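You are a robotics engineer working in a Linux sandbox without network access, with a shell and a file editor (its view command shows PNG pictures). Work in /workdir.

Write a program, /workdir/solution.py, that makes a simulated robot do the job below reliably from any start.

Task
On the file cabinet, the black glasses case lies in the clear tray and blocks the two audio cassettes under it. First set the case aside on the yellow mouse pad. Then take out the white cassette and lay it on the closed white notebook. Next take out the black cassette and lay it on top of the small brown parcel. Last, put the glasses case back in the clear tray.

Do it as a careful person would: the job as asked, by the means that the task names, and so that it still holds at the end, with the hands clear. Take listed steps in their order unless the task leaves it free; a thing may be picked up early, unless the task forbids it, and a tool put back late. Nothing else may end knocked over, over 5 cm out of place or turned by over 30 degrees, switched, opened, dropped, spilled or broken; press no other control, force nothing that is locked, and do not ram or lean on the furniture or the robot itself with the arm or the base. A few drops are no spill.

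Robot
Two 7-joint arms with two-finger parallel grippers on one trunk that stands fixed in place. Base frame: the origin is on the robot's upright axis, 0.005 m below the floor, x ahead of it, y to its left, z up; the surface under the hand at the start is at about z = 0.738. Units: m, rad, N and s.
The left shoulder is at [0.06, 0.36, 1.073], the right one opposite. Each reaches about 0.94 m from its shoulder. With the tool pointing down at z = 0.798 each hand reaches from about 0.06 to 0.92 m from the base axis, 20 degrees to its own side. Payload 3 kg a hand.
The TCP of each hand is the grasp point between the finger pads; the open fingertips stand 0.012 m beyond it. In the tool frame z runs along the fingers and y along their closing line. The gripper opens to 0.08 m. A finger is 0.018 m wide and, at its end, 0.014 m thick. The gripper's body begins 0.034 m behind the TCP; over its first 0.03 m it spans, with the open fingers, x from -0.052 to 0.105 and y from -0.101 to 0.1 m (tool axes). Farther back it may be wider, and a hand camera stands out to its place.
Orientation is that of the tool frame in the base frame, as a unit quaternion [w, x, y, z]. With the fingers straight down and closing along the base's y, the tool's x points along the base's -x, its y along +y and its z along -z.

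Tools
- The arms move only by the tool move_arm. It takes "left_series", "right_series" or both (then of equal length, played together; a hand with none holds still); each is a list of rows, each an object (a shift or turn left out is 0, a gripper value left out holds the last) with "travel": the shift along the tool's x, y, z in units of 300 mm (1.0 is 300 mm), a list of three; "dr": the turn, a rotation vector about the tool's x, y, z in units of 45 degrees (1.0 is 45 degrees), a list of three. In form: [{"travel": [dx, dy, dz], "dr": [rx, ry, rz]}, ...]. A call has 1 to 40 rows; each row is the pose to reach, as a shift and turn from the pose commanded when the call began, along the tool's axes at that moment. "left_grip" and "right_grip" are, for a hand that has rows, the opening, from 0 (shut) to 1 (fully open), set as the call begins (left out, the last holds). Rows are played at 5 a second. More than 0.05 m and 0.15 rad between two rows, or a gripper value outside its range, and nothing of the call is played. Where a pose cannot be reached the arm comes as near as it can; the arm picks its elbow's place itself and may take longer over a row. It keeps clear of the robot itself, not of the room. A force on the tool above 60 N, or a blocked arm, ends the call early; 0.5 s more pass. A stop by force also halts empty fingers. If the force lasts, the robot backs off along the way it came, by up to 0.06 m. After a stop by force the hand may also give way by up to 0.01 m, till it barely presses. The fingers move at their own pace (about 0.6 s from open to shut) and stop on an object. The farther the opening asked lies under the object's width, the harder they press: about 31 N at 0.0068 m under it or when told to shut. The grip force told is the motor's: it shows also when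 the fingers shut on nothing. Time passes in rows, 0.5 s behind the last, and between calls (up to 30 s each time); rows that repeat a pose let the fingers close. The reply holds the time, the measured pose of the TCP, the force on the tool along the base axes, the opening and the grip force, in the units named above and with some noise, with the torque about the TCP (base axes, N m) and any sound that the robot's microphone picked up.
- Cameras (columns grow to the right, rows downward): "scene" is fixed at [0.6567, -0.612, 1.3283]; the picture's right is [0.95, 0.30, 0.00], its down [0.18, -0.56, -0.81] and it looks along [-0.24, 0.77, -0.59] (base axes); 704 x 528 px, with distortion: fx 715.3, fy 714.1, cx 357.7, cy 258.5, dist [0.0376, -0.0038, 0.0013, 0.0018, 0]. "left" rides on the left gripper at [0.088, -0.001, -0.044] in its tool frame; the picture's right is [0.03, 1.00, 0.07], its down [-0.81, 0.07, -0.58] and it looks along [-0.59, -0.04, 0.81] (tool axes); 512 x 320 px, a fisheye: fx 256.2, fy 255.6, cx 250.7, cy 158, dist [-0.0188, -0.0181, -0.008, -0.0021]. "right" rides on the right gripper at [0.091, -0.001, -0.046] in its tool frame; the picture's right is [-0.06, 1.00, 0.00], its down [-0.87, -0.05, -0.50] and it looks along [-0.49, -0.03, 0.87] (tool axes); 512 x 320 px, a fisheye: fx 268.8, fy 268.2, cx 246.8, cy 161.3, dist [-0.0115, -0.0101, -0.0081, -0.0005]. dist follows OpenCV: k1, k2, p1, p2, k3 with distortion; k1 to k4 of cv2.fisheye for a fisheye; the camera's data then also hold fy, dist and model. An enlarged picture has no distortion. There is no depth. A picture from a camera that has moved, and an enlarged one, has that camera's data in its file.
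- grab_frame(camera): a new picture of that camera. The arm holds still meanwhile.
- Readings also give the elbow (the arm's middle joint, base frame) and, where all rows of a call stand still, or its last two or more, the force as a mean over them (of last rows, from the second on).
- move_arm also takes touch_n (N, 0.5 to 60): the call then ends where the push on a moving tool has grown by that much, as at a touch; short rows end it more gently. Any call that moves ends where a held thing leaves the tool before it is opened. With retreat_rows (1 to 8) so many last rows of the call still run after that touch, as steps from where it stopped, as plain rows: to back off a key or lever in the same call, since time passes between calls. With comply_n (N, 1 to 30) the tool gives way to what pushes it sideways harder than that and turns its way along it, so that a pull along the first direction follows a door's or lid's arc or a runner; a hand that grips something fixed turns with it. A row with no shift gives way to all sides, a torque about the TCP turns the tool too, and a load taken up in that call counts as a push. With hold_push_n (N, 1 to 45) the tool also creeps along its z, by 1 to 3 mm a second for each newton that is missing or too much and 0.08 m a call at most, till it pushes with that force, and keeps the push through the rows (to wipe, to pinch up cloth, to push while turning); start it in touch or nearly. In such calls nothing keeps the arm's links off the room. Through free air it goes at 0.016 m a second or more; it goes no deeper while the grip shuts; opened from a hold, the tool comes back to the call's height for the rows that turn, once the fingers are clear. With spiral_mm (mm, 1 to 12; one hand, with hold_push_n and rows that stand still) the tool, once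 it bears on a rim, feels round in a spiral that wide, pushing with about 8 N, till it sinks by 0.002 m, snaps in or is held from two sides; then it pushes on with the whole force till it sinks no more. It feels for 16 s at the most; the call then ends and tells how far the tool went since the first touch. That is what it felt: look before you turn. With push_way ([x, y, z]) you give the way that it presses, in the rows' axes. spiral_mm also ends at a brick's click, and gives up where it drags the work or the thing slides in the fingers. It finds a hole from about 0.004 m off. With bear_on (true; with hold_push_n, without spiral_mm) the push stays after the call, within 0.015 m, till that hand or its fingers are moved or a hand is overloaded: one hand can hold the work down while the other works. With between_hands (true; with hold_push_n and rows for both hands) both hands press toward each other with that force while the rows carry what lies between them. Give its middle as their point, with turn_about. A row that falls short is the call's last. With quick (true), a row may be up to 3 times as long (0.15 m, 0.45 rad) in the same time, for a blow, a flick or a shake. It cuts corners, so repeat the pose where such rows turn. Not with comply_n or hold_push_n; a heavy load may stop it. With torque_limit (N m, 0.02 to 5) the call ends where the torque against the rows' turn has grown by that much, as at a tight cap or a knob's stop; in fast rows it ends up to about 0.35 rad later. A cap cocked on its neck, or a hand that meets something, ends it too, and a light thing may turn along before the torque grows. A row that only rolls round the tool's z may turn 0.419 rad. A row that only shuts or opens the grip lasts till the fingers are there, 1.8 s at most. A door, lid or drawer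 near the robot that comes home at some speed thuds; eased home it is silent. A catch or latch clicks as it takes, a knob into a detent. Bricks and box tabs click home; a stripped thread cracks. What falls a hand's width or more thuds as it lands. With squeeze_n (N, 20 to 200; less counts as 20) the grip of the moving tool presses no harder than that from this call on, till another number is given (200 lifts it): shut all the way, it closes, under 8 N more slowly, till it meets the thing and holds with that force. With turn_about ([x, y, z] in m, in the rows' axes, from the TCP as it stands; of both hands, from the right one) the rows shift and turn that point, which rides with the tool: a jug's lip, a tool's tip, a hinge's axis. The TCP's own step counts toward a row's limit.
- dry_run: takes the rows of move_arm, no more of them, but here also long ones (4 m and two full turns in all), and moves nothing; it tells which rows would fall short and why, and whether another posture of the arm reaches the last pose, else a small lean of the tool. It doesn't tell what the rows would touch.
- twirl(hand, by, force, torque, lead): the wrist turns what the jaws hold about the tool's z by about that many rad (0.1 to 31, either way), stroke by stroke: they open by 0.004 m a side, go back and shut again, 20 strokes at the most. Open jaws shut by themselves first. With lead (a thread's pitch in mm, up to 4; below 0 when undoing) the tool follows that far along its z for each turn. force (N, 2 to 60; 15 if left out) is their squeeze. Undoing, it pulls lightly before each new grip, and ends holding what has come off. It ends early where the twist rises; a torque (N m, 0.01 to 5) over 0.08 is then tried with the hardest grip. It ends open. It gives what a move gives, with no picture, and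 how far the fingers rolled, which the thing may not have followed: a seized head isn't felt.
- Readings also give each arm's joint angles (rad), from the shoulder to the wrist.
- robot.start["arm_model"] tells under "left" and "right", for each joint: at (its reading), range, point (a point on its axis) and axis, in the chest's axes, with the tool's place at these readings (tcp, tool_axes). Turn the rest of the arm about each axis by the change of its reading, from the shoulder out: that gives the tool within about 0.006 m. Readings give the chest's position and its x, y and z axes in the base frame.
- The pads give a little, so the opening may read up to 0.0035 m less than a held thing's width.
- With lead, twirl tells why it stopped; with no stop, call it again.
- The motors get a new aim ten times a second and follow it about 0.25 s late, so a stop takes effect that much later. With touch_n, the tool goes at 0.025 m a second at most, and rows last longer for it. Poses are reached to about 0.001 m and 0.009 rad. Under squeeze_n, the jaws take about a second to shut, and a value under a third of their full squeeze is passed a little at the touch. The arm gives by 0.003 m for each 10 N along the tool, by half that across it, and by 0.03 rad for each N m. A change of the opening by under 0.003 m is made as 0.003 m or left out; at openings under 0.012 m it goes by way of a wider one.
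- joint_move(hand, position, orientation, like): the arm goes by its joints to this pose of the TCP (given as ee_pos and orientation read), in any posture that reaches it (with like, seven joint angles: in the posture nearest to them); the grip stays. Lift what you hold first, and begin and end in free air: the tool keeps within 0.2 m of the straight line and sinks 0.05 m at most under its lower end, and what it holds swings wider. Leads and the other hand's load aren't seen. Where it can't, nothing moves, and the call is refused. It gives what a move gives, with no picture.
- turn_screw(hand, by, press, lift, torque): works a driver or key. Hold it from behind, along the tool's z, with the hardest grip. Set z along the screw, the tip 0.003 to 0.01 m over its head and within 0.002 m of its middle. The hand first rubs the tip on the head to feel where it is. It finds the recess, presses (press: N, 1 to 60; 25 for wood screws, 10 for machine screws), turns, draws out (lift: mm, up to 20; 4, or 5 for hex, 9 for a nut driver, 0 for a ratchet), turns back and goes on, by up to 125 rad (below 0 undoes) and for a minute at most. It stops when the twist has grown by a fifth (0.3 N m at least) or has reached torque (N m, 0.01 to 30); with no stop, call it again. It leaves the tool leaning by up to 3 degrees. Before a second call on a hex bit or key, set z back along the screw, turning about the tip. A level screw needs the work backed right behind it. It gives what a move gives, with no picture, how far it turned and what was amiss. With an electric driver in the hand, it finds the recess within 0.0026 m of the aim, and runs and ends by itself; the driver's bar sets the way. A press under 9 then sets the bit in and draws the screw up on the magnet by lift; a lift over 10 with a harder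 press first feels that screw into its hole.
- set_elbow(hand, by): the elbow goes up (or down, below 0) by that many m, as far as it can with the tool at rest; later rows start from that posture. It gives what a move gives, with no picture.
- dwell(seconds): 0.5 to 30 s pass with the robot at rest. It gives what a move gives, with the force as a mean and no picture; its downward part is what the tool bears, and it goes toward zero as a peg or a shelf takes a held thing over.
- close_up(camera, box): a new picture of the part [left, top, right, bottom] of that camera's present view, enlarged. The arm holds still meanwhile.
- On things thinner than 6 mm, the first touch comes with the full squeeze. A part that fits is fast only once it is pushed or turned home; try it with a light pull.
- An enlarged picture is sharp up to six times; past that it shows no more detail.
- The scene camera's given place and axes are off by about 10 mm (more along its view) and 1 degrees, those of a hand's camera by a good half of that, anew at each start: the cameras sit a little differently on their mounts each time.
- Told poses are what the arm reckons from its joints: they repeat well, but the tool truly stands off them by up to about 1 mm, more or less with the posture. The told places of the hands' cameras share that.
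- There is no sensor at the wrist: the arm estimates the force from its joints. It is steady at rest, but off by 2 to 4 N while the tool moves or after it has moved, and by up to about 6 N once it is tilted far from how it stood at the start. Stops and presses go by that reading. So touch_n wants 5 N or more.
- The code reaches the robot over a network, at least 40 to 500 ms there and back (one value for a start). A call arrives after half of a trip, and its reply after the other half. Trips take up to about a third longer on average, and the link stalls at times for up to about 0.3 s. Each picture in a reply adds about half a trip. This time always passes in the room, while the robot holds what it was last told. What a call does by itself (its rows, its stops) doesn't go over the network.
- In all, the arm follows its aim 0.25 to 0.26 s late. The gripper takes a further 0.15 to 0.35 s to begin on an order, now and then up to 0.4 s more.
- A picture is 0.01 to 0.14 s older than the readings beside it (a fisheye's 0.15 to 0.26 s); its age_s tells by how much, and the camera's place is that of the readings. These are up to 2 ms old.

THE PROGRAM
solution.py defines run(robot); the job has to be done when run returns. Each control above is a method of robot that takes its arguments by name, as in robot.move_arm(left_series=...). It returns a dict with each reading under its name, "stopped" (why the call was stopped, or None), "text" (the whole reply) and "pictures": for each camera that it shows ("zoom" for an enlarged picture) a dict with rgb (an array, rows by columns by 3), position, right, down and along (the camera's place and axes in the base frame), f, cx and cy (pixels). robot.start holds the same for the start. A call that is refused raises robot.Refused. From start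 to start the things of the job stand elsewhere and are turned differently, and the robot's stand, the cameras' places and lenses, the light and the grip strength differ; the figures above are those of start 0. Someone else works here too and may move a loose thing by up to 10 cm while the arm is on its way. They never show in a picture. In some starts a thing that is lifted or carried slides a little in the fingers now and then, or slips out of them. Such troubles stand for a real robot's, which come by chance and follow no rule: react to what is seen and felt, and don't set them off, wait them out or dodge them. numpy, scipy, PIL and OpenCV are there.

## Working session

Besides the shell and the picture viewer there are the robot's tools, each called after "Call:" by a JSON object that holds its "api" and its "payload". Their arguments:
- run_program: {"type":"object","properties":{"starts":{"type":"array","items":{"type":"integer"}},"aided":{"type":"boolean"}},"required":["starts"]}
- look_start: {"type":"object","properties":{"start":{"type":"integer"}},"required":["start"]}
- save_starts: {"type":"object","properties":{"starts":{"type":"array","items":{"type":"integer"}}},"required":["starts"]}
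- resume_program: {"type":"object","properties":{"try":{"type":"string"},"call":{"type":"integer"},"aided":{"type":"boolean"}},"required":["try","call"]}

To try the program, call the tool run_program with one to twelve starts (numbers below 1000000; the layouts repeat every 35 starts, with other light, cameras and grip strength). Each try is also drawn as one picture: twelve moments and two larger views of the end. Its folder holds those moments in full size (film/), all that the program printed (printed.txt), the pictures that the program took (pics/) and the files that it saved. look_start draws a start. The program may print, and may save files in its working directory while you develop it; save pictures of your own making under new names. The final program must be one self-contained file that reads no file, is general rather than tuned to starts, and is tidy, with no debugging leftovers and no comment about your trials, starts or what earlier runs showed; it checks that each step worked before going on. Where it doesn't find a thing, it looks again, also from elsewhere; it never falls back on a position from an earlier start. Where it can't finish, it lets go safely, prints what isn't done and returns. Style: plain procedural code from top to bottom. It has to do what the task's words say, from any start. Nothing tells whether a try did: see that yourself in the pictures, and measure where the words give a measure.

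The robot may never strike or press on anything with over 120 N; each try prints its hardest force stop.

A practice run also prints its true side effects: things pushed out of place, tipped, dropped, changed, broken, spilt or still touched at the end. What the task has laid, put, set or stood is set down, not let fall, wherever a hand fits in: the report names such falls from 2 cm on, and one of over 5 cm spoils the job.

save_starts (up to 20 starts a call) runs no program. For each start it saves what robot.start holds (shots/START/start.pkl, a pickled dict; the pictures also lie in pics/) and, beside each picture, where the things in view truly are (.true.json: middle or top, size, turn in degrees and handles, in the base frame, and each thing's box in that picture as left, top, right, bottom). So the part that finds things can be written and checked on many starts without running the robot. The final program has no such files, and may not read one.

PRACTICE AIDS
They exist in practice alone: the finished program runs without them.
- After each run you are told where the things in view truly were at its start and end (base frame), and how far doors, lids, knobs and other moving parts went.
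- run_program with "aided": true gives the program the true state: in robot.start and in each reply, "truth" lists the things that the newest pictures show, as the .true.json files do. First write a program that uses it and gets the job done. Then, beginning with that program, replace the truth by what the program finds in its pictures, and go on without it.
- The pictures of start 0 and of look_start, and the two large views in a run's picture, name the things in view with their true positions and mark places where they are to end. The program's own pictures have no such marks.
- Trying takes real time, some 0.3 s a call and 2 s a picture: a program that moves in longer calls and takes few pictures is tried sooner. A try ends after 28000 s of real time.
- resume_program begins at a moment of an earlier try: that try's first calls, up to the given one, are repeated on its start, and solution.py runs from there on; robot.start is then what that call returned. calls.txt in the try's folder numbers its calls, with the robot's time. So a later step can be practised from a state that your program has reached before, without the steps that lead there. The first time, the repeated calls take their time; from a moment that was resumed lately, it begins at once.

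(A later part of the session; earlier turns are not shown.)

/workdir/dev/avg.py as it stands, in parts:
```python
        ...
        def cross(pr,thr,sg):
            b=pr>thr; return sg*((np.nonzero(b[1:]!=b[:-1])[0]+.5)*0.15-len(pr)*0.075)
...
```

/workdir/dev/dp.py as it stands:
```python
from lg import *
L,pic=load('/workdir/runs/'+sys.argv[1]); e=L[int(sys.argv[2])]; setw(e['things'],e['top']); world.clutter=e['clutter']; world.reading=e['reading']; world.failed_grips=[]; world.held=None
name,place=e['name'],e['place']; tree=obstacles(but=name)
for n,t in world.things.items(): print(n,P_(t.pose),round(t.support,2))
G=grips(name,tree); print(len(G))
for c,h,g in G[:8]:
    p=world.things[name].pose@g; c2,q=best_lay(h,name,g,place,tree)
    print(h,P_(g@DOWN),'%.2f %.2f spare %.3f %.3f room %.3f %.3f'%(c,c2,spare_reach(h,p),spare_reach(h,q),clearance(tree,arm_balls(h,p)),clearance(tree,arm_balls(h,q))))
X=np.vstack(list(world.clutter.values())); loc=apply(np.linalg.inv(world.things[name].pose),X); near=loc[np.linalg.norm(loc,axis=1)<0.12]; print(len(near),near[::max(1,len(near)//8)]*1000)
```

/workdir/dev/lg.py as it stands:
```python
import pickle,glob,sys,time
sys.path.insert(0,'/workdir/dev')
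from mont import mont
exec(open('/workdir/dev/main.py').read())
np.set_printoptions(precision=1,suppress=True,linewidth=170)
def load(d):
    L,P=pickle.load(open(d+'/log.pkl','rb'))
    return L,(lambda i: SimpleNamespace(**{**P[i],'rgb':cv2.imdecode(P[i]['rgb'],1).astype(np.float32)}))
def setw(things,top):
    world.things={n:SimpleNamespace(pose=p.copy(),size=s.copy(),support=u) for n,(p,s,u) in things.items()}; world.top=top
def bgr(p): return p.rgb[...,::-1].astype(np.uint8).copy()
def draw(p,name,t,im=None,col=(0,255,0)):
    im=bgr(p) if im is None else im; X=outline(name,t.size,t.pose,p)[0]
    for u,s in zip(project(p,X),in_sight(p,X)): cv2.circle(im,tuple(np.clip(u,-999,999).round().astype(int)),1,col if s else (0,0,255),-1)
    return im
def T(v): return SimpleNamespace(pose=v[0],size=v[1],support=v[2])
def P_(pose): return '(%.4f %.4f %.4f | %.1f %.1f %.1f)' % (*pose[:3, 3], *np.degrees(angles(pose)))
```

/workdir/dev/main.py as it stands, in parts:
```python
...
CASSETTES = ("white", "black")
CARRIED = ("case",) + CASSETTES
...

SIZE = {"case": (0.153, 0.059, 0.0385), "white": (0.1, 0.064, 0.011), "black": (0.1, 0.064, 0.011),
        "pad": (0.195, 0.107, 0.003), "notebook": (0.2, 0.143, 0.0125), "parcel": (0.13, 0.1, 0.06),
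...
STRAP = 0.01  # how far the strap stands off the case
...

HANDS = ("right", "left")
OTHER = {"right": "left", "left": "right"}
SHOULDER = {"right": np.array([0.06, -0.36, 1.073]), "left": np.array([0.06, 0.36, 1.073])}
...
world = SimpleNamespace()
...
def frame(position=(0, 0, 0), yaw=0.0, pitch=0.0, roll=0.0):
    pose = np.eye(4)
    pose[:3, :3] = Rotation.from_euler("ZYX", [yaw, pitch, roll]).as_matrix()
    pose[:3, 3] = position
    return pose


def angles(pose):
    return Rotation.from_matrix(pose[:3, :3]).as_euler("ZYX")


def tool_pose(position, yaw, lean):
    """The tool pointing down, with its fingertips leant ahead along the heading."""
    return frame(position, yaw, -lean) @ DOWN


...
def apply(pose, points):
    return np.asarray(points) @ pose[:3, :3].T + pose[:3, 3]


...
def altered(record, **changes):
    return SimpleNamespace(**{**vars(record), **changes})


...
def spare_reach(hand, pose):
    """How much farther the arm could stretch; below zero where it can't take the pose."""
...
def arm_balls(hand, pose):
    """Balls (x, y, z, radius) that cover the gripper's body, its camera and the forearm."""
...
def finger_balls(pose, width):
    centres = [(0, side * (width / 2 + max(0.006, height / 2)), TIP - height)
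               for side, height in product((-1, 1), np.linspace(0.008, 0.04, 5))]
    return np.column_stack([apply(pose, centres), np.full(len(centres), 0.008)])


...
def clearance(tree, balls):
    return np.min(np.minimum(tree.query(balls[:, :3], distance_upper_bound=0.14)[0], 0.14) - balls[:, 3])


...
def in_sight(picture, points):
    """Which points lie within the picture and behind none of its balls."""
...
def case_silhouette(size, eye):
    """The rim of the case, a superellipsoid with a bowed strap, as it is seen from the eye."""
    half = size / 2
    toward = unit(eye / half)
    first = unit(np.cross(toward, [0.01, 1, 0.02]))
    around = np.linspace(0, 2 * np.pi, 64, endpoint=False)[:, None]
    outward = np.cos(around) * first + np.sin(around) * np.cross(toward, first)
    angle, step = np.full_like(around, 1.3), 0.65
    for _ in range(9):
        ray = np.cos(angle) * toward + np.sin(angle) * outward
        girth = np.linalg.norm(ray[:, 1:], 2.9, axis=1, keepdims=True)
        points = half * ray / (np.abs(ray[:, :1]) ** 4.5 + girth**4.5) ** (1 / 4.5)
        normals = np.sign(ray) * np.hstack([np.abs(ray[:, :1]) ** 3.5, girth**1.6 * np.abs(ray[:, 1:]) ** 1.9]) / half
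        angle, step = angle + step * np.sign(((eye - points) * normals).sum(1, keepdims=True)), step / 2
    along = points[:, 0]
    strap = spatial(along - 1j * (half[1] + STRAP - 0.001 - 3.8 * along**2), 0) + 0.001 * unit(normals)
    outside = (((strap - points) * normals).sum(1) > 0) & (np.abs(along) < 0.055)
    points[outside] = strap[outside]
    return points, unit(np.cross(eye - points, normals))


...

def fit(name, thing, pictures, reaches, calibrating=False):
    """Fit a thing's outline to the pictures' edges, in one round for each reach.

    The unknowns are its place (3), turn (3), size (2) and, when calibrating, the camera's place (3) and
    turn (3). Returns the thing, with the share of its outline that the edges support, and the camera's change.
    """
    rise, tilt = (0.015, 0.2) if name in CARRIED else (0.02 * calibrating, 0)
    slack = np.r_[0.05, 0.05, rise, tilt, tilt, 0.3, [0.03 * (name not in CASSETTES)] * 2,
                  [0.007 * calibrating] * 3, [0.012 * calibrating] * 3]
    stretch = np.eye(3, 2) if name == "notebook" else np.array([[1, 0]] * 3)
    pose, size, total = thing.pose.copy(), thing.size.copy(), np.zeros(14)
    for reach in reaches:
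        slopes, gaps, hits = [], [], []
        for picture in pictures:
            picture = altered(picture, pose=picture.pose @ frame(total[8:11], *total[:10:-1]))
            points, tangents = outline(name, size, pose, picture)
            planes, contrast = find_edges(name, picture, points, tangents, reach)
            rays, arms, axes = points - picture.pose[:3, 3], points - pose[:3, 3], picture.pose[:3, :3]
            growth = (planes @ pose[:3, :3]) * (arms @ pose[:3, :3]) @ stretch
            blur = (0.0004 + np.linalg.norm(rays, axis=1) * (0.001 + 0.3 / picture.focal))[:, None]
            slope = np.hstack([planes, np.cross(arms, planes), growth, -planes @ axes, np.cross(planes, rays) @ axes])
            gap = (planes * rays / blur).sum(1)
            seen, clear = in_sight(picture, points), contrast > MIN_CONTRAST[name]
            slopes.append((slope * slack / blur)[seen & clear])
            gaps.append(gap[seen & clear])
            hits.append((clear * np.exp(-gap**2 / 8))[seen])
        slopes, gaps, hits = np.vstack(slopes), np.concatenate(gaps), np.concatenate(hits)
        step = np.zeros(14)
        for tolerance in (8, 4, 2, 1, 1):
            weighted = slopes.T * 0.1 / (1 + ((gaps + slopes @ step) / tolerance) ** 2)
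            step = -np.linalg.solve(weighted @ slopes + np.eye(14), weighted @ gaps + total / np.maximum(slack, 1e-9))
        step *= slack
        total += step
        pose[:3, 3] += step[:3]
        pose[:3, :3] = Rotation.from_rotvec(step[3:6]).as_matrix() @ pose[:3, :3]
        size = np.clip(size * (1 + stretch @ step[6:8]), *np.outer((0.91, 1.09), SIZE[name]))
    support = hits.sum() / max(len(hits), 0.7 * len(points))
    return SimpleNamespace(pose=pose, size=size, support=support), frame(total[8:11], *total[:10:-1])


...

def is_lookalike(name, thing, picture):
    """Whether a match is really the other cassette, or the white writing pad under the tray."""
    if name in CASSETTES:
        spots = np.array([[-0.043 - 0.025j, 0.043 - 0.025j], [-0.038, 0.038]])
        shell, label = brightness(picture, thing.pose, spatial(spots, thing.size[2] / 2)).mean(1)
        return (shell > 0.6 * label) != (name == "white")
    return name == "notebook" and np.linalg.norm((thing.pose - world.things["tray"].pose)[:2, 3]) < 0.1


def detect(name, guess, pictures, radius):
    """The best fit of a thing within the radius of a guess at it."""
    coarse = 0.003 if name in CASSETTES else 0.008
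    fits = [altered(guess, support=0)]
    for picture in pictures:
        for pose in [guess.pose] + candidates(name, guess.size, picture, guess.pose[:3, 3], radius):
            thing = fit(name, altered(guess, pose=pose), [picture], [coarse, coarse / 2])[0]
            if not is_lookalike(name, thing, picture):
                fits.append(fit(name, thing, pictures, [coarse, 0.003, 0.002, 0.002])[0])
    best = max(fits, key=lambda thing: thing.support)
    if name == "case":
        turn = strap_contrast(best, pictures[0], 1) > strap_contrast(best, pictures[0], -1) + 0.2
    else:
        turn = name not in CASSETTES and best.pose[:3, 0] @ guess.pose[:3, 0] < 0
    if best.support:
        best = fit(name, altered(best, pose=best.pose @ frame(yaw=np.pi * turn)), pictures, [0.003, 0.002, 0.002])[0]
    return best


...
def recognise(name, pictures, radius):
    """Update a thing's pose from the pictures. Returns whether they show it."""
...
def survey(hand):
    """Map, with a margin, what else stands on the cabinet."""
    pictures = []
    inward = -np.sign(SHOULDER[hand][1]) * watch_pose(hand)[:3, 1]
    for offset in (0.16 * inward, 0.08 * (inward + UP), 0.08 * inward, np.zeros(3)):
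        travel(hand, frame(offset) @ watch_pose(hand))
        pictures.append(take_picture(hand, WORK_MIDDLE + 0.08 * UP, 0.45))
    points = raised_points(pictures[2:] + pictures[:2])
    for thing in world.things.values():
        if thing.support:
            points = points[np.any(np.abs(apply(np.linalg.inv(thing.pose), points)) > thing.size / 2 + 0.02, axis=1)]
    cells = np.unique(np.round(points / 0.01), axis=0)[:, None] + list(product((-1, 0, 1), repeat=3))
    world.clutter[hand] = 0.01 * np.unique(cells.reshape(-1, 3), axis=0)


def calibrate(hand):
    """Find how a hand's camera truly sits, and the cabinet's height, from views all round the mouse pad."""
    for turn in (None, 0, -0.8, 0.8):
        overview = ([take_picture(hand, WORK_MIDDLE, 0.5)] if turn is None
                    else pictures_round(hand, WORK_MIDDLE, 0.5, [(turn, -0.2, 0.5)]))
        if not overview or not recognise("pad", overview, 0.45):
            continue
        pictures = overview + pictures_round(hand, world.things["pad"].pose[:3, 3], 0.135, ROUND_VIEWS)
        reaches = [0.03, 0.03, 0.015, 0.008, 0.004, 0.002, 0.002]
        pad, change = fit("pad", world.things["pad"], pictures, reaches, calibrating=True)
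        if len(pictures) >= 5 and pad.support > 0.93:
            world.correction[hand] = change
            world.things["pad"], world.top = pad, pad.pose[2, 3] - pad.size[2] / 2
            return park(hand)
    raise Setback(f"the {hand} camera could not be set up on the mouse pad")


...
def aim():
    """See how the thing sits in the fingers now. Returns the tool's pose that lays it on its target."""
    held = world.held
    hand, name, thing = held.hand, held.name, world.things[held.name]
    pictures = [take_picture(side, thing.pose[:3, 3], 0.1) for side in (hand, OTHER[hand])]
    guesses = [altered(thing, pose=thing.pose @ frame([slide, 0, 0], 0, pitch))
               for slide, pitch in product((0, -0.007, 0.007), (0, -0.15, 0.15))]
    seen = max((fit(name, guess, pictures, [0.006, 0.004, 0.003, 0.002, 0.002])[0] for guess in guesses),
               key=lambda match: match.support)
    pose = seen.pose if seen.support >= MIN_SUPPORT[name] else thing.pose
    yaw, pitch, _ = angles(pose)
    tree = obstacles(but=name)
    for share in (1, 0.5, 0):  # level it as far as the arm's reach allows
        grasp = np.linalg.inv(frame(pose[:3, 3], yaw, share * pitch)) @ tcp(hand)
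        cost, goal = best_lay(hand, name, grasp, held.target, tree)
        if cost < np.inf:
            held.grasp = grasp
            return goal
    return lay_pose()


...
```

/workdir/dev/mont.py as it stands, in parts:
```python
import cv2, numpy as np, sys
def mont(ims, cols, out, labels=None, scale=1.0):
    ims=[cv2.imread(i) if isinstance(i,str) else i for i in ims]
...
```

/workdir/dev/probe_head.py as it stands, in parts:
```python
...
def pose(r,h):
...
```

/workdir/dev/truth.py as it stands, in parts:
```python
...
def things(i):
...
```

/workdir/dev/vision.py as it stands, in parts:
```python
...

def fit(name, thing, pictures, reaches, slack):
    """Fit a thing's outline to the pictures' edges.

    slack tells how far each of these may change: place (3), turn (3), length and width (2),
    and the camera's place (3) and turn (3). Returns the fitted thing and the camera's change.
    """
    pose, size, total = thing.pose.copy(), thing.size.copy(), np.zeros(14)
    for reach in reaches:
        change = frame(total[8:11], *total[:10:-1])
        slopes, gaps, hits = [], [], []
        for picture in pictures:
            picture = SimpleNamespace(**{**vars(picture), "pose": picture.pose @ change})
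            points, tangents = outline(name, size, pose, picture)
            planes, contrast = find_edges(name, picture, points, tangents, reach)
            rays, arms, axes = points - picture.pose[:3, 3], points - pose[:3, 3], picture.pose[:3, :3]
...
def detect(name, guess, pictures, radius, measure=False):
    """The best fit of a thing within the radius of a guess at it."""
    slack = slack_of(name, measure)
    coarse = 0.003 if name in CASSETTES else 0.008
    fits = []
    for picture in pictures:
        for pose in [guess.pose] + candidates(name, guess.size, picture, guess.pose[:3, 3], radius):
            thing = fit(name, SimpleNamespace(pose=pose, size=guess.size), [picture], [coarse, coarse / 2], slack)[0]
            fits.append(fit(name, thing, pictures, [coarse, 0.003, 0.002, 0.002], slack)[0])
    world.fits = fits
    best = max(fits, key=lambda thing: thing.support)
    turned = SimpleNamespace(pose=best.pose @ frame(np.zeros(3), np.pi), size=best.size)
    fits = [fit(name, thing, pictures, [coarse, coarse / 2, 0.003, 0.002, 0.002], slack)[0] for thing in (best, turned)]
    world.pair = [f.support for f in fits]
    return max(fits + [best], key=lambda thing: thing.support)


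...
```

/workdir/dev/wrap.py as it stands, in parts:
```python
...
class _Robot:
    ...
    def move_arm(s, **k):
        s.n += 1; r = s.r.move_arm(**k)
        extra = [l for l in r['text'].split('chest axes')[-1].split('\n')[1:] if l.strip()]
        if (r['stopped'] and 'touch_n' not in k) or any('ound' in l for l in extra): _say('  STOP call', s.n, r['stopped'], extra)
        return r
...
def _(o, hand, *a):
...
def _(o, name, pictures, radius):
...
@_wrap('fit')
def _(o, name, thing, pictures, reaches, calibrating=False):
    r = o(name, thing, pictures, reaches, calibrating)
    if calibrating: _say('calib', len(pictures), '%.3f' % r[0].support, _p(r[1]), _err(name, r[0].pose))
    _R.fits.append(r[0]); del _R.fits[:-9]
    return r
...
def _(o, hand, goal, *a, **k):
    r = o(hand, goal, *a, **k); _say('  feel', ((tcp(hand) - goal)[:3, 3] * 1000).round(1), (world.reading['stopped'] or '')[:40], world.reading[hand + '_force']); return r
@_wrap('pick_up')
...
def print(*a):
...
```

View /workdir/tmp/a.png

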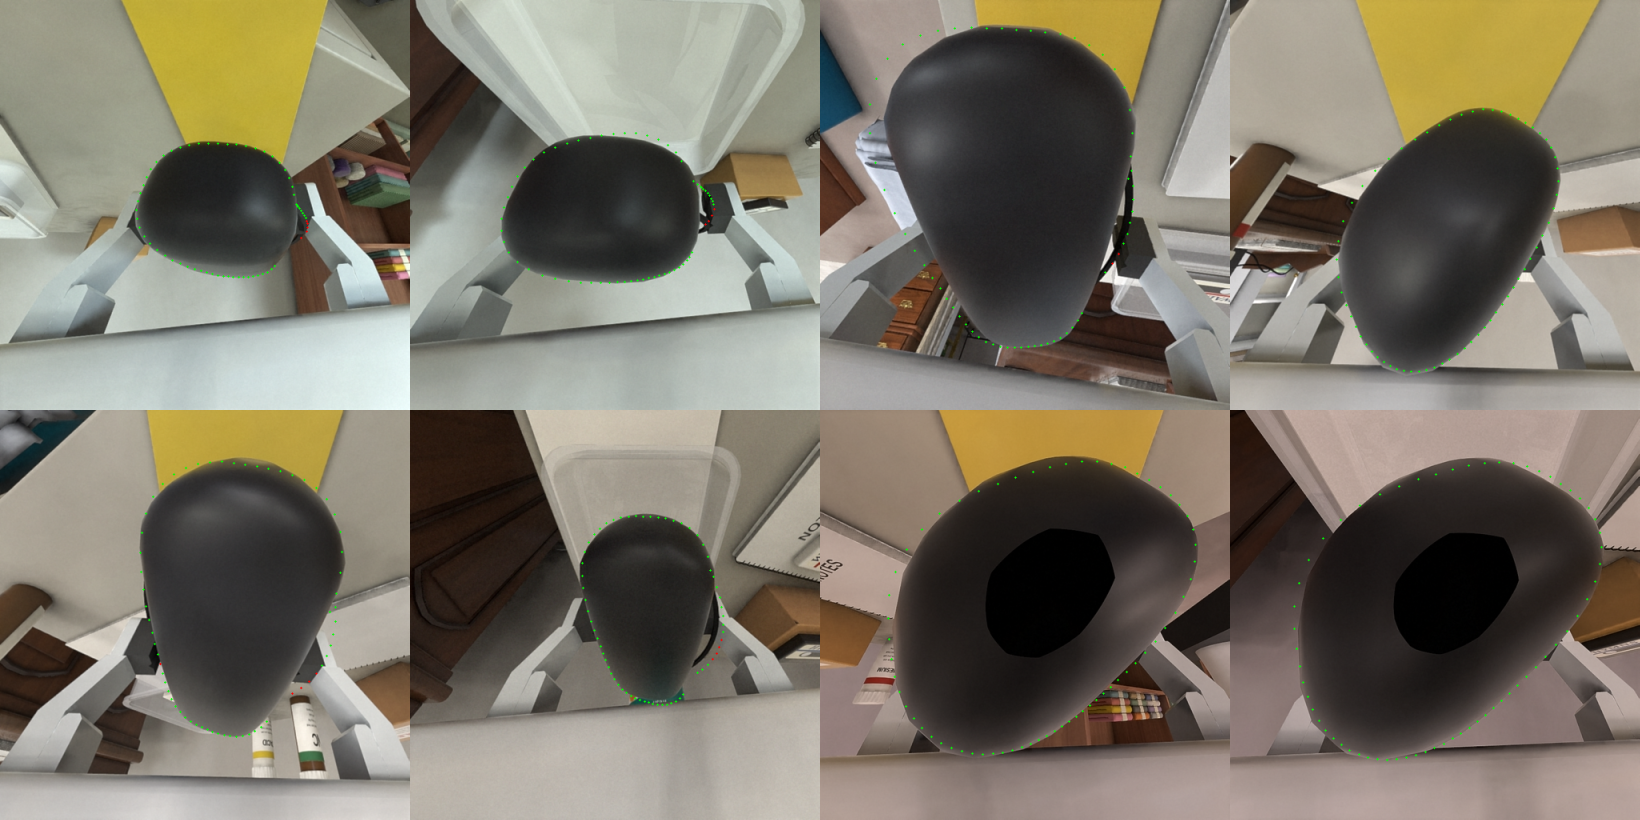

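```bash
cd /workdir/dev && cat > ed.py <<'EOF'
def edit(*pairs,f='/workdir/dev/main.py'):
    s=open(f).read()
    for a,b in zip(pairs[::2],pairs[1::2]):
        assert s.count(a)==1,(s.count(a),a)
        s=s.replace(a,b)
    open(f,'w').write(s)
EOF
python - <<'EOF'
from ed import edit
edit('''"case": (0.153, 0.059, 0.0385)''','''"case": (0.154, 0.0594, 0.0385)''',
'''        points = half * ray / (np.abs(ray[:, :1]) ** 4.5 + girth**4.5) ** (1 / 4.5)
        normals = np.sign(ray) * np.hstack([np.abs(ray[:, :1]) ** 3.5, girth**1.6 * np.abs(ray[:, 1:]) ** 1.9]) / half''',
'''        points = half * ray / (np.abs(ray[:, :1]) ** 3.7 + girth**3.7) ** (1 / 3.7)
        normals = np.sign(ray) * np.hstack([np.abs(ray[:, :1]) ** 2.7, girth**0.8 * np.abs(ray[:, 1:]) ** 1.9]) / half''',
'''(half[1] + STRAP - 0.001 - 3.8 * along**2)''','''(half[1] + STRAP - 4.3 * along**2)''',
'''def fit(name, thing, pictures, reaches, calibrating=False):
    """Fit a thing's outline to the pictures' edges, in one round for each reach.

    The unknowns are its place (3), turn (3), size (2) and, when calibrating, the camera's place (3) and
    turn (3). Returns the thing, with the share of its outline that the edges support, and the camera's change.
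    """
    rise, tilt = (0.015, 0.2) if name in CARRIED else (0.02 * calibrating, 0)
    slack = np.r_[0.05, 0.05, rise, tilt, tilt, 0.3, [0.03 * (name not in CASSETTES)] * 2,
                  [0.007 * calibrating] * 3, [0.012 * calibrating] * 3]
    stretch = np.eye(3, 2) if name == "notebook" else np.array([[1, 0]] * 3)
''','''def fit(name, thing, pictures, reaches, slack):
    """Fit a thing's outline to the pictures' edges, in one round for each reach.

    Returns the thing, with the share of its outline that the edges support, and the camera's change.
    """
    stretch = np.eye(3, 2) if name == "notebook" else np.array([[name not in CASSETTES, 0]] * 3)
''',
'''            growth = (planes @ pose[:3, :3]) * (arms @ pose[:3, :3]) @ stretch
            blur = (0.0004 + np.linalg.norm(rays, axis=1) * (0.001 + 0.3 / picture.focal))[:, None]
            slope = np.hstack([planes, np.cross(arms, planes), growth, -planes @ axes, np.cross(planes, rays) @ axes])
''','''            arms, normals = (points - pose[:3, 3]) @ pose[:3, :3], planes @ pose[:3, :3]
            slope = np.hstack([normals, np.cross(arms, normals), arms * normals @ stretch,
                               -planes @ axes, np.cross(planes, rays) @ axes])
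            blur = (0.0004 + np.linalg.norm(rays, axis=1) * (0.001 + 0.3 / picture.focal))[:, None]
''',
'''rays, arms, axes = points - picture.pose[:3, 3], points - pose[:3, 3], picture.pose[:3, :3]''','''rays, axes = points - picture.pose[:3, 3], picture.pose[:3, :3]''',
'''        pose[:3, 3] += step[:3]
        pose[:3, :3] = Rotation.from_rotvec(step[3:6]).as_matrix() @ pose[:3, :3]
''','''        pose = pose @ frame(step[:3], *step[5:2:-1])
''',
'''pose, size, total = thing.pose.copy(), thing.size.copy(), np.zeros(14)''','''pose, size, total = thing.pose, thing.size, np.zeros(14)''',
'''
HANDS = ("right", "left")''','''# How far a fit may change a thing's place (3), turn (3) and size (2), and the camera's place (3) and turn (3).
FLAT = np.r_[0.05, 0.05, 0, 0, 0, 0.3, 0.03, 0.03, [0] * 6]
LOOSE = np.r_[0.05, 0.05, 0.015, 0.2, 0.2, 0.3, 0.02, 0, [0] * 6]
GRIPPED = np.r_[0.02, 0.002, 0.01, 0.1, 0.2, 0.003, 0, 0, [0] * 6]
WITH_CAMERA = np.r_[0.05, 0.05, 0.02, 0, 0, 0.3, 0.03, 0, [0.007] * 3, [0.012] * 3]

HANDS = ("right", "left")''',
'''    coarse = 0.003 if name in CASSETTES else 0.008
''','''    coarse = 0.003 if name in CASSETTES else 0.008
    slack = LOOSE if name in CARRIED else FLAT
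''',
'''[coarse, coarse / 2])[0]''','''[coarse, coarse / 2], slack)[0]''',
'''[coarse, 0.003, 0.002, 0.002])[0])''','''[coarse, 0.003, 0.002, 0.002], slack)[0])''',
'''    fits = [altered(guess, support=0)]
''','''    fits = [fit(name, guess, pictures, FINE, slack)[0]]
''',
'''            if not is_lookalike(name, thing, picture):
                fits.append(fit(name, thing, pictures, [coarse, 0.003, 0.002, 0.002], slack)[0])
    best = max(fits, key=lambda thing: thing.support)
''','''            fits.append(fit(name, thing, pictures, [coarse] + FINE, slack)[0])
    fits = [thing for thing in fits if not is_lookalike(name, thing, pictures)]
    if not fits:
        return altered(guess, support=0)
    best = max(fits, key=lambda thing: thing.support)
''',
'''    if best.support:
        best = fit(name, altered(best, pose=best.pose @ frame(yaw=np.pi * turn)), pictures, [0.003, 0.002, 0.002])[0]
    return best
''','''    return fit(name, altered(best, pose=best.pose @ frame(yaw=np.pi * turn)), pictures, FINE, slack)[0]
''',
'''[0.012] * 3]

HANDS''','''[0.012] * 3]
FINE = [0.003, 0.002, 0.002]  # how far edges are sought in a fit's last rounds

HANDS''',
'''def is_lookalike(name, thing, picture):''','''def is_lookalike(name, thing, pictures):''',
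'''        shell, label = brightness''','''        picture = max(pictures, key=lambda view: in_sight(view, thing.pose[:3, 3]))
        shell, label = brightness''',
'''        reaches = [0.03, 0.03, 0.015, 0.008, 0.004, 0.002, 0.002]
        pad, change = fit("pad", world.things["pad"], pictures, reaches, calibrating=True)''','''        pad, change = fit("pad", world.things["pad"], pictures, [0.03, 0.03, 0.015, 0.008] + FINE, WITH_CAMERA)''',
'''[0.006, 0.004, 0.003, 0.002, 0.002])[0] for guess''','''[0.006, 0.004] + FINE, GRIPPED)[0] for guess''',
'''            points = points[np.any(np.abs(apply(np.linalg.inv(thing.pose), points)) > thing.size / 2 + 0.02, axis=1)]''',
'''            beyond = np.abs(apply(np.linalg.inv(thing.pose), points)) - thing.size / 2
            points = points[np.any(beyond > [0.05, 0.05, 0.025], axis=1)]''',
'''            continue
        goal = aim()''','''            continue
        world.things[target].pose = planned  # that was seen with nothing in the way
        goal = aim()''')
edit('''def _(o, name, thing, pictures, reaches, calibrating=False):
    r = o(name, thing, pictures, reaches, calibrating)
    if calibrating:''','''def _(o, name, thing, pictures, reaches, slack):
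    r = o(name, thing, pictures, reaches, slack)
    if slack is WITH_CAMERA:''',
"r['stopped'], extra)","(r['stopped'] or '')[:70], [l for l in extra if 'ound' in l])",
"(world.reading['stopped'] or '')[:40], world.reading[hand + '_force'])","(world.reading['stopped'] or ':').split(':')[1][:16])",f='wrap.py')
EOF
cat >> dp.py <<'EOF'
if len(sys.argv)>3:
  for lean,shift in product((.1,.2,.3,.4),(.02,.03)):
    for turn in (0,np.pi):
        g=frame((0,-.005,.002),turn)@tool_pose([-shift,0,0],0,lean); p=world.things[name].pose@g
        if max(spare_reach(h,p) for h in HANDS)>-.03: print(lean,shift,turn,[round(spare_reach(h,p),3) for h in HANDS],round(clearance(tree,arm_balls('right',p)),3),round(clearance(tree,finger_balls(p,.08)),4))
EOF
python dp.py 009_start6 12 x | tail -8
cat > re.py.txt <<'EOF'
EOF
cat > rr.py <<'EOF'
from lg import *
NAMES = {'case': 'glasses case', 'pad': 'mouse pad', 'notebook': 'notebook', 'parcel': 'small parcel', 'tray': 'clear tray', 'white': 'audio cassette', 'black': 'audio cassette'}
def err(name,pose,truth):
    Tt=[t for t in truth if t['name']==NAMES[name]]
    if not Tt: return None
    t=min(Tt,key=lambda t: np.linalg.norm(pose[:3,3]-t['centre']))
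    return np.r_[(pose[:3,3]-t['centre'])@pose[:3,:3]*1000,(np.degrees(angles(pose)[0])-t['yaw']+45)%90-45].round().astype(int)
if __name__=='__main__':
  for d in sorted(glob.glob('/workdir/runs/'+sys.argv[1])):
    L,pic=load(d); s=d[-7:]
    for k,e in enumerate(L):
        if e['kind']=='recognise' and (e['name'] in sys.argv[2].split(',') or str(k) in sys.argv[2].split(',')):
            setw(e['before'],e['top']); ok=recognise(e['name'],[pic(i) for i in e['pics']],e['radius']); t=world.things[e['name']]
            s+=' | #%d %s %s L%.0f'%(k,'%.2f'%t.support if ok else 'FAIL',err(e['name'],t.pose,e['truth']),t.size[0]*1000)
    print(s)
EOF
rm re.py.txt; python rr.py '009*' case
```

```text
0.1 0.02 3.141592653589793 [np.float64(-0.018), np.float64(-0.091)] -0.012 0.0086
0.1 0.03 3.141592653589793 [np.float64(-0.009), np.float64(-0.089)] -0.015 0.0081
0.2 0.02 3.141592653589793 [np.float64(-0.003), np.float64(-0.087)] -0.016 0.0085
0.2 0.03 3.141592653589793 [np.float64(0.006), np.float64(-0.086)] -0.017 0.0081
0.3 0.02 3.141592653589793 [np.float64(0.011), np.float64(-0.085)] -0.023 0.0085
0.3 0.03 3.141592653589793 [np.float64(0.019), np.float64(-0.083)] -0.028 0.0081
0.4 0.02 3.141592653589793 [np.float64(0.022), np.float64(-0.083)] -0.032 0.0085
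0.4 0.03 3.141592653589793 [np.float64(0.03), np.float64(-0.082)] -0.038 0.0081
_start1 | #4 0.94 [ 1 -1  0  0] L157 | #10 0.97 [ 0 -1  0  0] L158 | #13 0.96 [-1 -1  0  0] L159 | #16 0.96 [0 0 1 0] L158 | #44 0.97 [0 0 1 0] L157 | #47 0.95 [0 0 1 0] L158 | #50 0.96 [0 1 0 0] L159 | #56 0.98 [1 1 1 0] L158
_start6 | #4 0.90 [ 1  2 -4  3] L154 | #10 0.90 [ 0  2 -3  3] L155
```

```bash
cd /workdir/dev; wc -l main.py wrap.py; sed -n 1,330p main.py
```

```text
  908 main.py
   92 wrap.py
 1000 total
"""Set the glasses case aside, lay out the two cassettes from under it, and put the case back.

Things are found by fitting their outlines to enlarged pictures from the two hand cameras.
Poses are 4 x 4 matrices in the base frame. A thing's pose is at its middle, with x along its
length; the strap of the glasses case is on its -y side. A grasp is the tool's pose in that frame.
"""
from contextlib import suppress
from itertools import product
from types import SimpleNamespace

import cv2
import numpy as np
from scipy import fft, ndimage
from scipy.spatial import cKDTree
from scipy.spatial.transform import Rotation

STEPS = (("case", "pad"), ("white", "notebook"), ("black", "parcel"), ("case", "tray"))
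LABEL = {"case": "glasses case", "white": "white cassette", "black": "black cassette",
         "pad": "mouse pad", "notebook": "notebook", "parcel": "parcel", "tray": "tray"}
CASSETTES = ("white", "black")
CARRIED = ("case",) + CASSETTES
# Where a thing can change hands when no arm reaches both ends of its way.
STOPOVER = {"case": "pad", "white": "parcel", "black": "white"}

SIZE = {"case": (0.154, 0.0594, 0.0385), "white": (0.1, 0.064, 0.011), "black": (0.1, 0.064, 0.011),
        "pad": (0.195, 0.107, 0.003), "notebook": (0.2, 0.143, 0.0125), "parcel": (0.13, 0.1, 0.06),
        "tray": (0.194, 0.136, 0.039)}
STRAP = 0.01  # how far the strap stands off the case
TRAY_FLOOR = 0.004

# The mix of red, green and blue in which a thing stands out, and how well its edges have to show.
GREY = (1 / 3, 1 / 3, 1 / 3)
TINT = {"case": (-0.6, -0.4, 0), "white": GREY, "black": GREY,
        "pad": (0, 1, -1), "notebook": (0, 0.2, 0.8), "parcel": (1, 0, -1), "tray": GREY}
MIN_CONTRAST = {"case": 3, "white": 4, "black": 4, "pad": 4, "notebook": 2.5, "parcel": 3, "tray": 0.8}
MIN_SUPPORT = {"case": 0.68, "white": 0.78, "black": 0.78, "pad": 0.72, "notebook": 0.8, "parcel": 0.72, "tray": 0.58}
# How far a fit may change a thing's place (3), turn (3) and size (2), and the camera's place (3) and turn (3).
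FLAT = np.r_[0.05, 0.05, 0, 0, 0, 0.3, 0.03, 0.03, [0] * 6]
LOOSE = np.r_[0.05, 0.05, 0.015, 0.2, 0.2, 0.3, 0.02, 0, [0] * 6]
GRIPPED = np.r_[0.02, 0.002, 0.01, 0.1, 0.2, 0.003, 0, 0, [0] * 6]
WITH_CAMERA = np.r_[0.05, 0.05, 0.02, 0, 0, 0.3, 0.03, 0, [0.007] * 3, [0.012] * 3]
FINE = [0.003, 0.002, 0.002]  # how far edges are sought in a fit's last rounds

HANDS = ("right", "left")
OTHER = {"right": "left", "left": "right"}
SHOULDER = {"right": np.array([0.06, -0.36, 1.073]), "left": np.array([0.06, 0.36, 1.073])}
UPPER_ARM, FOREARM = 0.3266, 0.3928
TIP = 0.012
OPEN = 0.08
HAND_BALLS = np.array(
    [(0, y, -0.054, 0.021) for y in np.linspace(-0.084, 0.084, 9)]
    + [(0, y, -0.088, 0.034) for y in np.linspace(-0.074, 0.074, 5)]
    + [(0, y, -0.14, 0.045) for y in (-0.055, 0, 0.055)]
    + [(-0.042, 0, -0.066, 0.024), (0.095, 0, -0.068, 0.024), (0.055, 0, -0.086, 0.015)]
    + [(0, 0, -0.2, 0.055), (0, 0, -0.26, 0.055)])

DOWN = np.diag([-1.0, 1.0, -1.0, 1.0])
UP = np.array([0.0, 0.0, 1.0])
WORK_MIDDLE = np.array([0.68, 0.03, 0.738])
# Views of one spot from all round: the turn from the arm's bearing, the tool's lean and the distance.
ROUND_VIEWS = ((0, -0.35, 0.4), (-1.3, 0, 0.36), (-1.3, -0.1, 0.2), (0, 0.1, 0.2),
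               (0, -0.5, 0.2), (1.3, -0.1, 0.2), (1.3, 0, 0.36))

world = SimpleNamespace()


class Setback(Exception):
    """Something did not go as planned."""


# ---------------------------------------------------------------- geometry

def frame(position=(0, 0, 0), yaw=0.0, pitch=0.0, roll=0.0):
    pose = np.eye(4)
    pose[:3, :3] = Rotation.from_euler("ZYX", [yaw, pitch, roll]).as_matrix()
    pose[:3, 3] = position
    return pose


def angles(pose):
    return Rotation.from_matrix(pose[:3, :3]).as_euler("ZYX")


def tool_pose(position, yaw, lean):
    """The tool pointing down, with its fingertips leant ahead along the heading."""
    return frame(position, yaw, -lean) @ DOWN


def raised(pose, by, direction=UP):
    pose = pose.copy()
    pose[:3, 3] += by * direction
    return pose


def apply(pose, points):
    return np.asarray(points) @ pose[:3, :3].T + pose[:3, 3]


def unit(vectors):
    return vectors / (np.linalg.norm(vectors, axis=-1, keepdims=True) + 1e-12)


def spatial(flat, height):
    """Points in space from complex points in the plane."""
    return np.stack([flat.real, flat.imag, np.broadcast_to(height, flat.shape)], axis=-1)


def bearing(start, end):
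    return np.arctan2(end[1] - start[1], end[0] - start[0])


def differ(first, second):
    change = np.linalg.inv(first) @ second
    return np.linalg.norm(change[:3, 3]) > 0.01 or Rotation.from_matrix(change[:3, :3]).magnitude() > 0.15


def altered(record, **changes):
    return SimpleNamespace(**{**vars(record), **changes})


# ---------------------------------------------------------------- the arms and the room round them

def tcp(hand):
    w, x, y, z = world.reading[hand + "_orientation"]
    pose = frame(world.reading[hand + "_ee_pos"])
    pose[:3, :3] = Rotation.from_quat([x, y, z, w]).as_matrix()
    return pose


def opening(hand):
    return world.reading[hand + "_gripper_width"]


def wrist(hand, pose):
    """The wrist's centre and the direction from there to the tool's axis."""
    along = pose[:3, 2]
    flange = pose[:3, 3] - 0.207 * along
    outward = flange - SHOULDER[hand]
    outward = unit(outward - (outward @ along) * along)
    return flange - 0.088 * outward, outward


def spare_reach(hand, pose):
    """How much farther the arm could stretch; below zero where it can't take the pose."""
    centre, outward = wrist(hand, pose)
    span = np.linalg.norm(centre - SHOULDER[hand])
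    if outward @ pose[:3, 0] > 0.25 or span < 0.27:
        return -1.0
    return UPPER_ARM + FOREARM - 0.005 - span


def arm_balls(hand, pose):
    """Balls (x, y, z, radius) that cover the gripper's body, its camera and the forearm."""
    centre = wrist(hand, pose)[0]
    span = np.linalg.norm(SHOULDER[hand] - centre)
    back = (SHOULDER[hand] - centre) / span
    foot = min((span**2 + FOREARM**2 - UPPER_ARM**2) / (2 * span), FOREARM)
    elbow = centre + foot * back + np.sqrt(FOREARM**2 - foot**2) * unit(UP - back[2] * back)
    return np.vstack([np.column_stack([apply(pose, HAND_BALLS[:, :3]), HAND_BALLS[:, 3]]),
                      np.linspace([*centre, 0.09], [*elbow, 0.075], 7)])


def finger_balls(pose, width):
    centres = [(0, side * (width / 2 + max(0.006, height / 2)), TIP - height)
               for side, height in product((-1, 1), np.linspace(0.008, 0.04, 5))]
    return np.column_stack([apply(pose, centres), np.full(len(centres), 0.008)])


def thing_balls(name, pose):
    length, width, height = world.things[name].size / 2
    radius = max(height, 0.008)
    centres = list(product(np.linspace(radius - length, length - radius, 9),
                           np.linspace(radius - width, width - radius, 5), [0]))
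    return np.column_stack([apply(pose, centres), np.full(len(centres), radius + 0.001)])


def thing_points(name):
    thing = world.things[name]
    length, width, height = thing.size
    if name == "tray":
        points = np.vstack([spatial(ring(length - inset, width - inset, 0.02, count=36)[0], level)
                            for inset, level in np.linspace((0.012, height / 2), (0.03, -height / 2), 8)])
    else:
        points = list(product(*(np.linspace(-side / 2, side / 2, int(side / 0.006) + 2) for side in thing.size)))
    return apply(thing.pose, points)


def obstacles(but=None):
    things = [thing_points(name) for name, thing in world.things.items() if thing.support and name != but]
    return cKDTree(np.vstack([*world.clutter.values(), *things]))


def clearance(tree, balls):
    return np.min(np.minimum(tree.query(balls[:, :3], distance_upper_bound=0.14)[0], 0.14) - balls[:, 3])


# ---------------------------------------------------------------- moving

def between(start, goal, step=0.03):
    """Poses from start to goal; the heading never turns through the robot's own side."""
    first, last = (np.r_[pose[:3, 3], angles(pose @ DOWN)] for pose in (start, goal))
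    count = max(np.linalg.norm((last - first)[:3]) / step, np.abs(last - first)[3:].sum() / 0.13)
    return [frame(row[:3], *row[3:]) @ DOWN for row in np.linspace(first, last, int(count) + 2)[1:]]


def play(hand, poses, **options):
    """Move through the poses. Returns why the arm was stopped, if it was."""
    for first in range(0, len(poses), 40):
        steps = np.linalg.inv(tcp(hand)) @ poses[first:first + 40]
        options[hand + "_series"] = [
            {"travel": (step[:3, 3] / 0.3).tolist(),
             "dr": (Rotation.from_matrix(step[:3, :3]).as_rotvec() / (np.pi / 4)).tolist()} for step in steps]
        try:
            world.reading = world.robot.move_arm(**options)
        except world.robot.Refused as refusal:
            raise Setback(f"a move was refused ({refusal})") from refusal
        if world.held:
            world.things[world.held.name].pose = tcp(world.held.hand) @ np.linalg.inv(world.held.grasp)
        if world.reading["stopped"]:
            break
    return world.reading["stopped"]


def follow(hand, poses):
    """Move through free air and come to rest at the last pose."""
    stop = play(hand, poses + poses[-1:] * 2)
    if stop or differ(tcp(hand), poses[-1]):
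        raise Setback(stop or f"the {hand} arm fell short")


def glide(hand, goal):
    follow(hand, between(tcp(hand), goal, 0.015))


def feel(hand, goal):
    """Creep to the goal, or till something is touched."""
    play(hand, between(tcp(hand), goal, 0.002), touch_n=7)


def set_grip(hand, width):
    play(hand, [tcp(hand)] * 2, **{hand + "_grip": float(min(width / OPEN, 1))})


def travel(hand, goal):
    """Go up, across and down to the goal, no higher than is needed to clear what is in the way."""
    start = tcp(hand)
    held = world.held if world.held and world.held.hand == hand else None
    tree = obstacles(but=held and held.name)
    routes = []
    for height in min(start[2, 3], goal[2, 3]) + np.arange(0, 0.34, 0.01):
        corners = [raised(end, max(0, height - end[2, 3])) for end in (start, goal)]
        corners = [raised(corner, np.clip(-spare_reach(hand, corner), 0, 0.05), unit(SHOULDER[hand] - corner[:3, 3]))
                   for corner in corners]
        across = between(*corners, 0.01)
        balls = [arm_balls(hand, pose) for pose in across] + [finger_balls(pose, opening(hand)) for pose in across]
        if held:
            balls += [thing_balls(held.name, pose @ np.linalg.inv(held.grasp)) for pose in across]
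        lack = max(0, 0.015 - clearance(tree, np.vstack(balls)))
        routes.append((lack + 0.04 * height, [start, *corners, goal]))
        if lack == 0 or height > world.top + 0.36:
            break
    corners = min(routes, key=lambda route: route[0])[1]
    follow(hand, [pose for leg in zip(corners, corners[1:]) for pose in between(*leg, 0.02 if held else 0.035)])


def watch_pose(hand):
    """High up on the hand's own side, with the whole cabinet in view."""
    position = np.array([0.36, 0.9 * SHOULDER[hand][1], 1.17])
    return tool_pose(position, bearing(position, WORK_MIDDLE), 0.25)


def park(hand):
    if differ(tcp(hand), watch_pose(hand)):
        travel(hand, watch_pose(hand))


# ---------------------------------------------------------------- pictures

def camera_pose(shot):
    pose = frame(shot["position"])
    pose[:3, :3] = Rotation.from_matrix(np.column_stack([shot["right"], shot["down"], shot["along"]])).as_matrix()
    return pose


def take_picture(hand, centre, radius):
    """An enlarged picture from a hand's camera of what lies within the radius of the centre."""
    lens = world.robot.start["pictures"][hand]
    sight = apply(np.linalg.inv(tcp(hand) @ world.mount[hand]), centre)
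    middle = [lens["cx"], lens["cy"]] + lens["f"] * np.arccos(unit(sight)[2]) * unit(sight[:2])
    limit = np.array(lens["rgb"].shape[1::-1])
    half = lens["f"] * min(np.arctan(radius / np.linalg.norm(sight)), 0.8) * np.array([1, 0.5])
    middle = np.clip(middle, half, limit - half)
    box = [int(value) for value in np.r_[middle - half, middle + half]]
    shot = world.robot.close_up(camera=hand, box=box)["pictures"]["zoom"]
    pose = camera_pose(shot) @ world.correction[hand]
    balls = np.vstack([arm_balls(side, tcp(side)) for side in HANDS]
                      + [finger_balls(tcp(side), opening(side)) + [0, 0, 0, 0.005] for side in HANDS])
    balls = balls[np.linalg.norm(balls[:, :3] - pose[:3, 3], axis=1) > balls[:, 3] + 0.03]
    return SimpleNamespace(rgb=shot["rgb"].astype(np.float32), pose=pose, focal=shot["f"],
                           centre=np.array([shot["cx"], shot["cy"]]), balls=balls)


def pictures_round(hand, centre, radius, views):
    """Pictures of a spot from those of the views that an empty hand can safely take."""
    park(OTHER[hand])
    tree = obstacles()
    pictures = []
    for turn, lean, nearest in views:
        for distance in nearest + np.arange(0, 0.2, 0.03):
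            pose = tool_pose(np.zeros(3), bearing(SHOULDER[hand], centre) + turn, lean)
            pose[:3, 3] = centre - apply(pose @ world.mount[hand], [0, 0, distance])
            room = clearance(tree, np.vstack([arm_balls(hand, pose), finger_balls(pose, OPEN)]))
            if spare_reach(hand, pose) > 0 and room > 0.025 and pose[2, 3] > world.top + 0.09:
                travel(hand, pose)
                pictures.append(take_picture(hand, centre, radius))
                break
    return pictures


def project(picture, points):
    local = (points - picture.pose[:3, 3]) @ picture.pose[:3, :3]
    return picture.centre + picture.focal * local[..., :2] / np.maximum(local[..., 2:], 1e-3)


def sample(image, pixels):
    pixels = pixels.astype(np.float32)
    return cv2.remap(image, pixels[..., 0], pixels[..., 1], cv2.INTER_LINEAR, borderMode=cv2.BORDER_REPLICATE)


def in_sight(picture, points):
```

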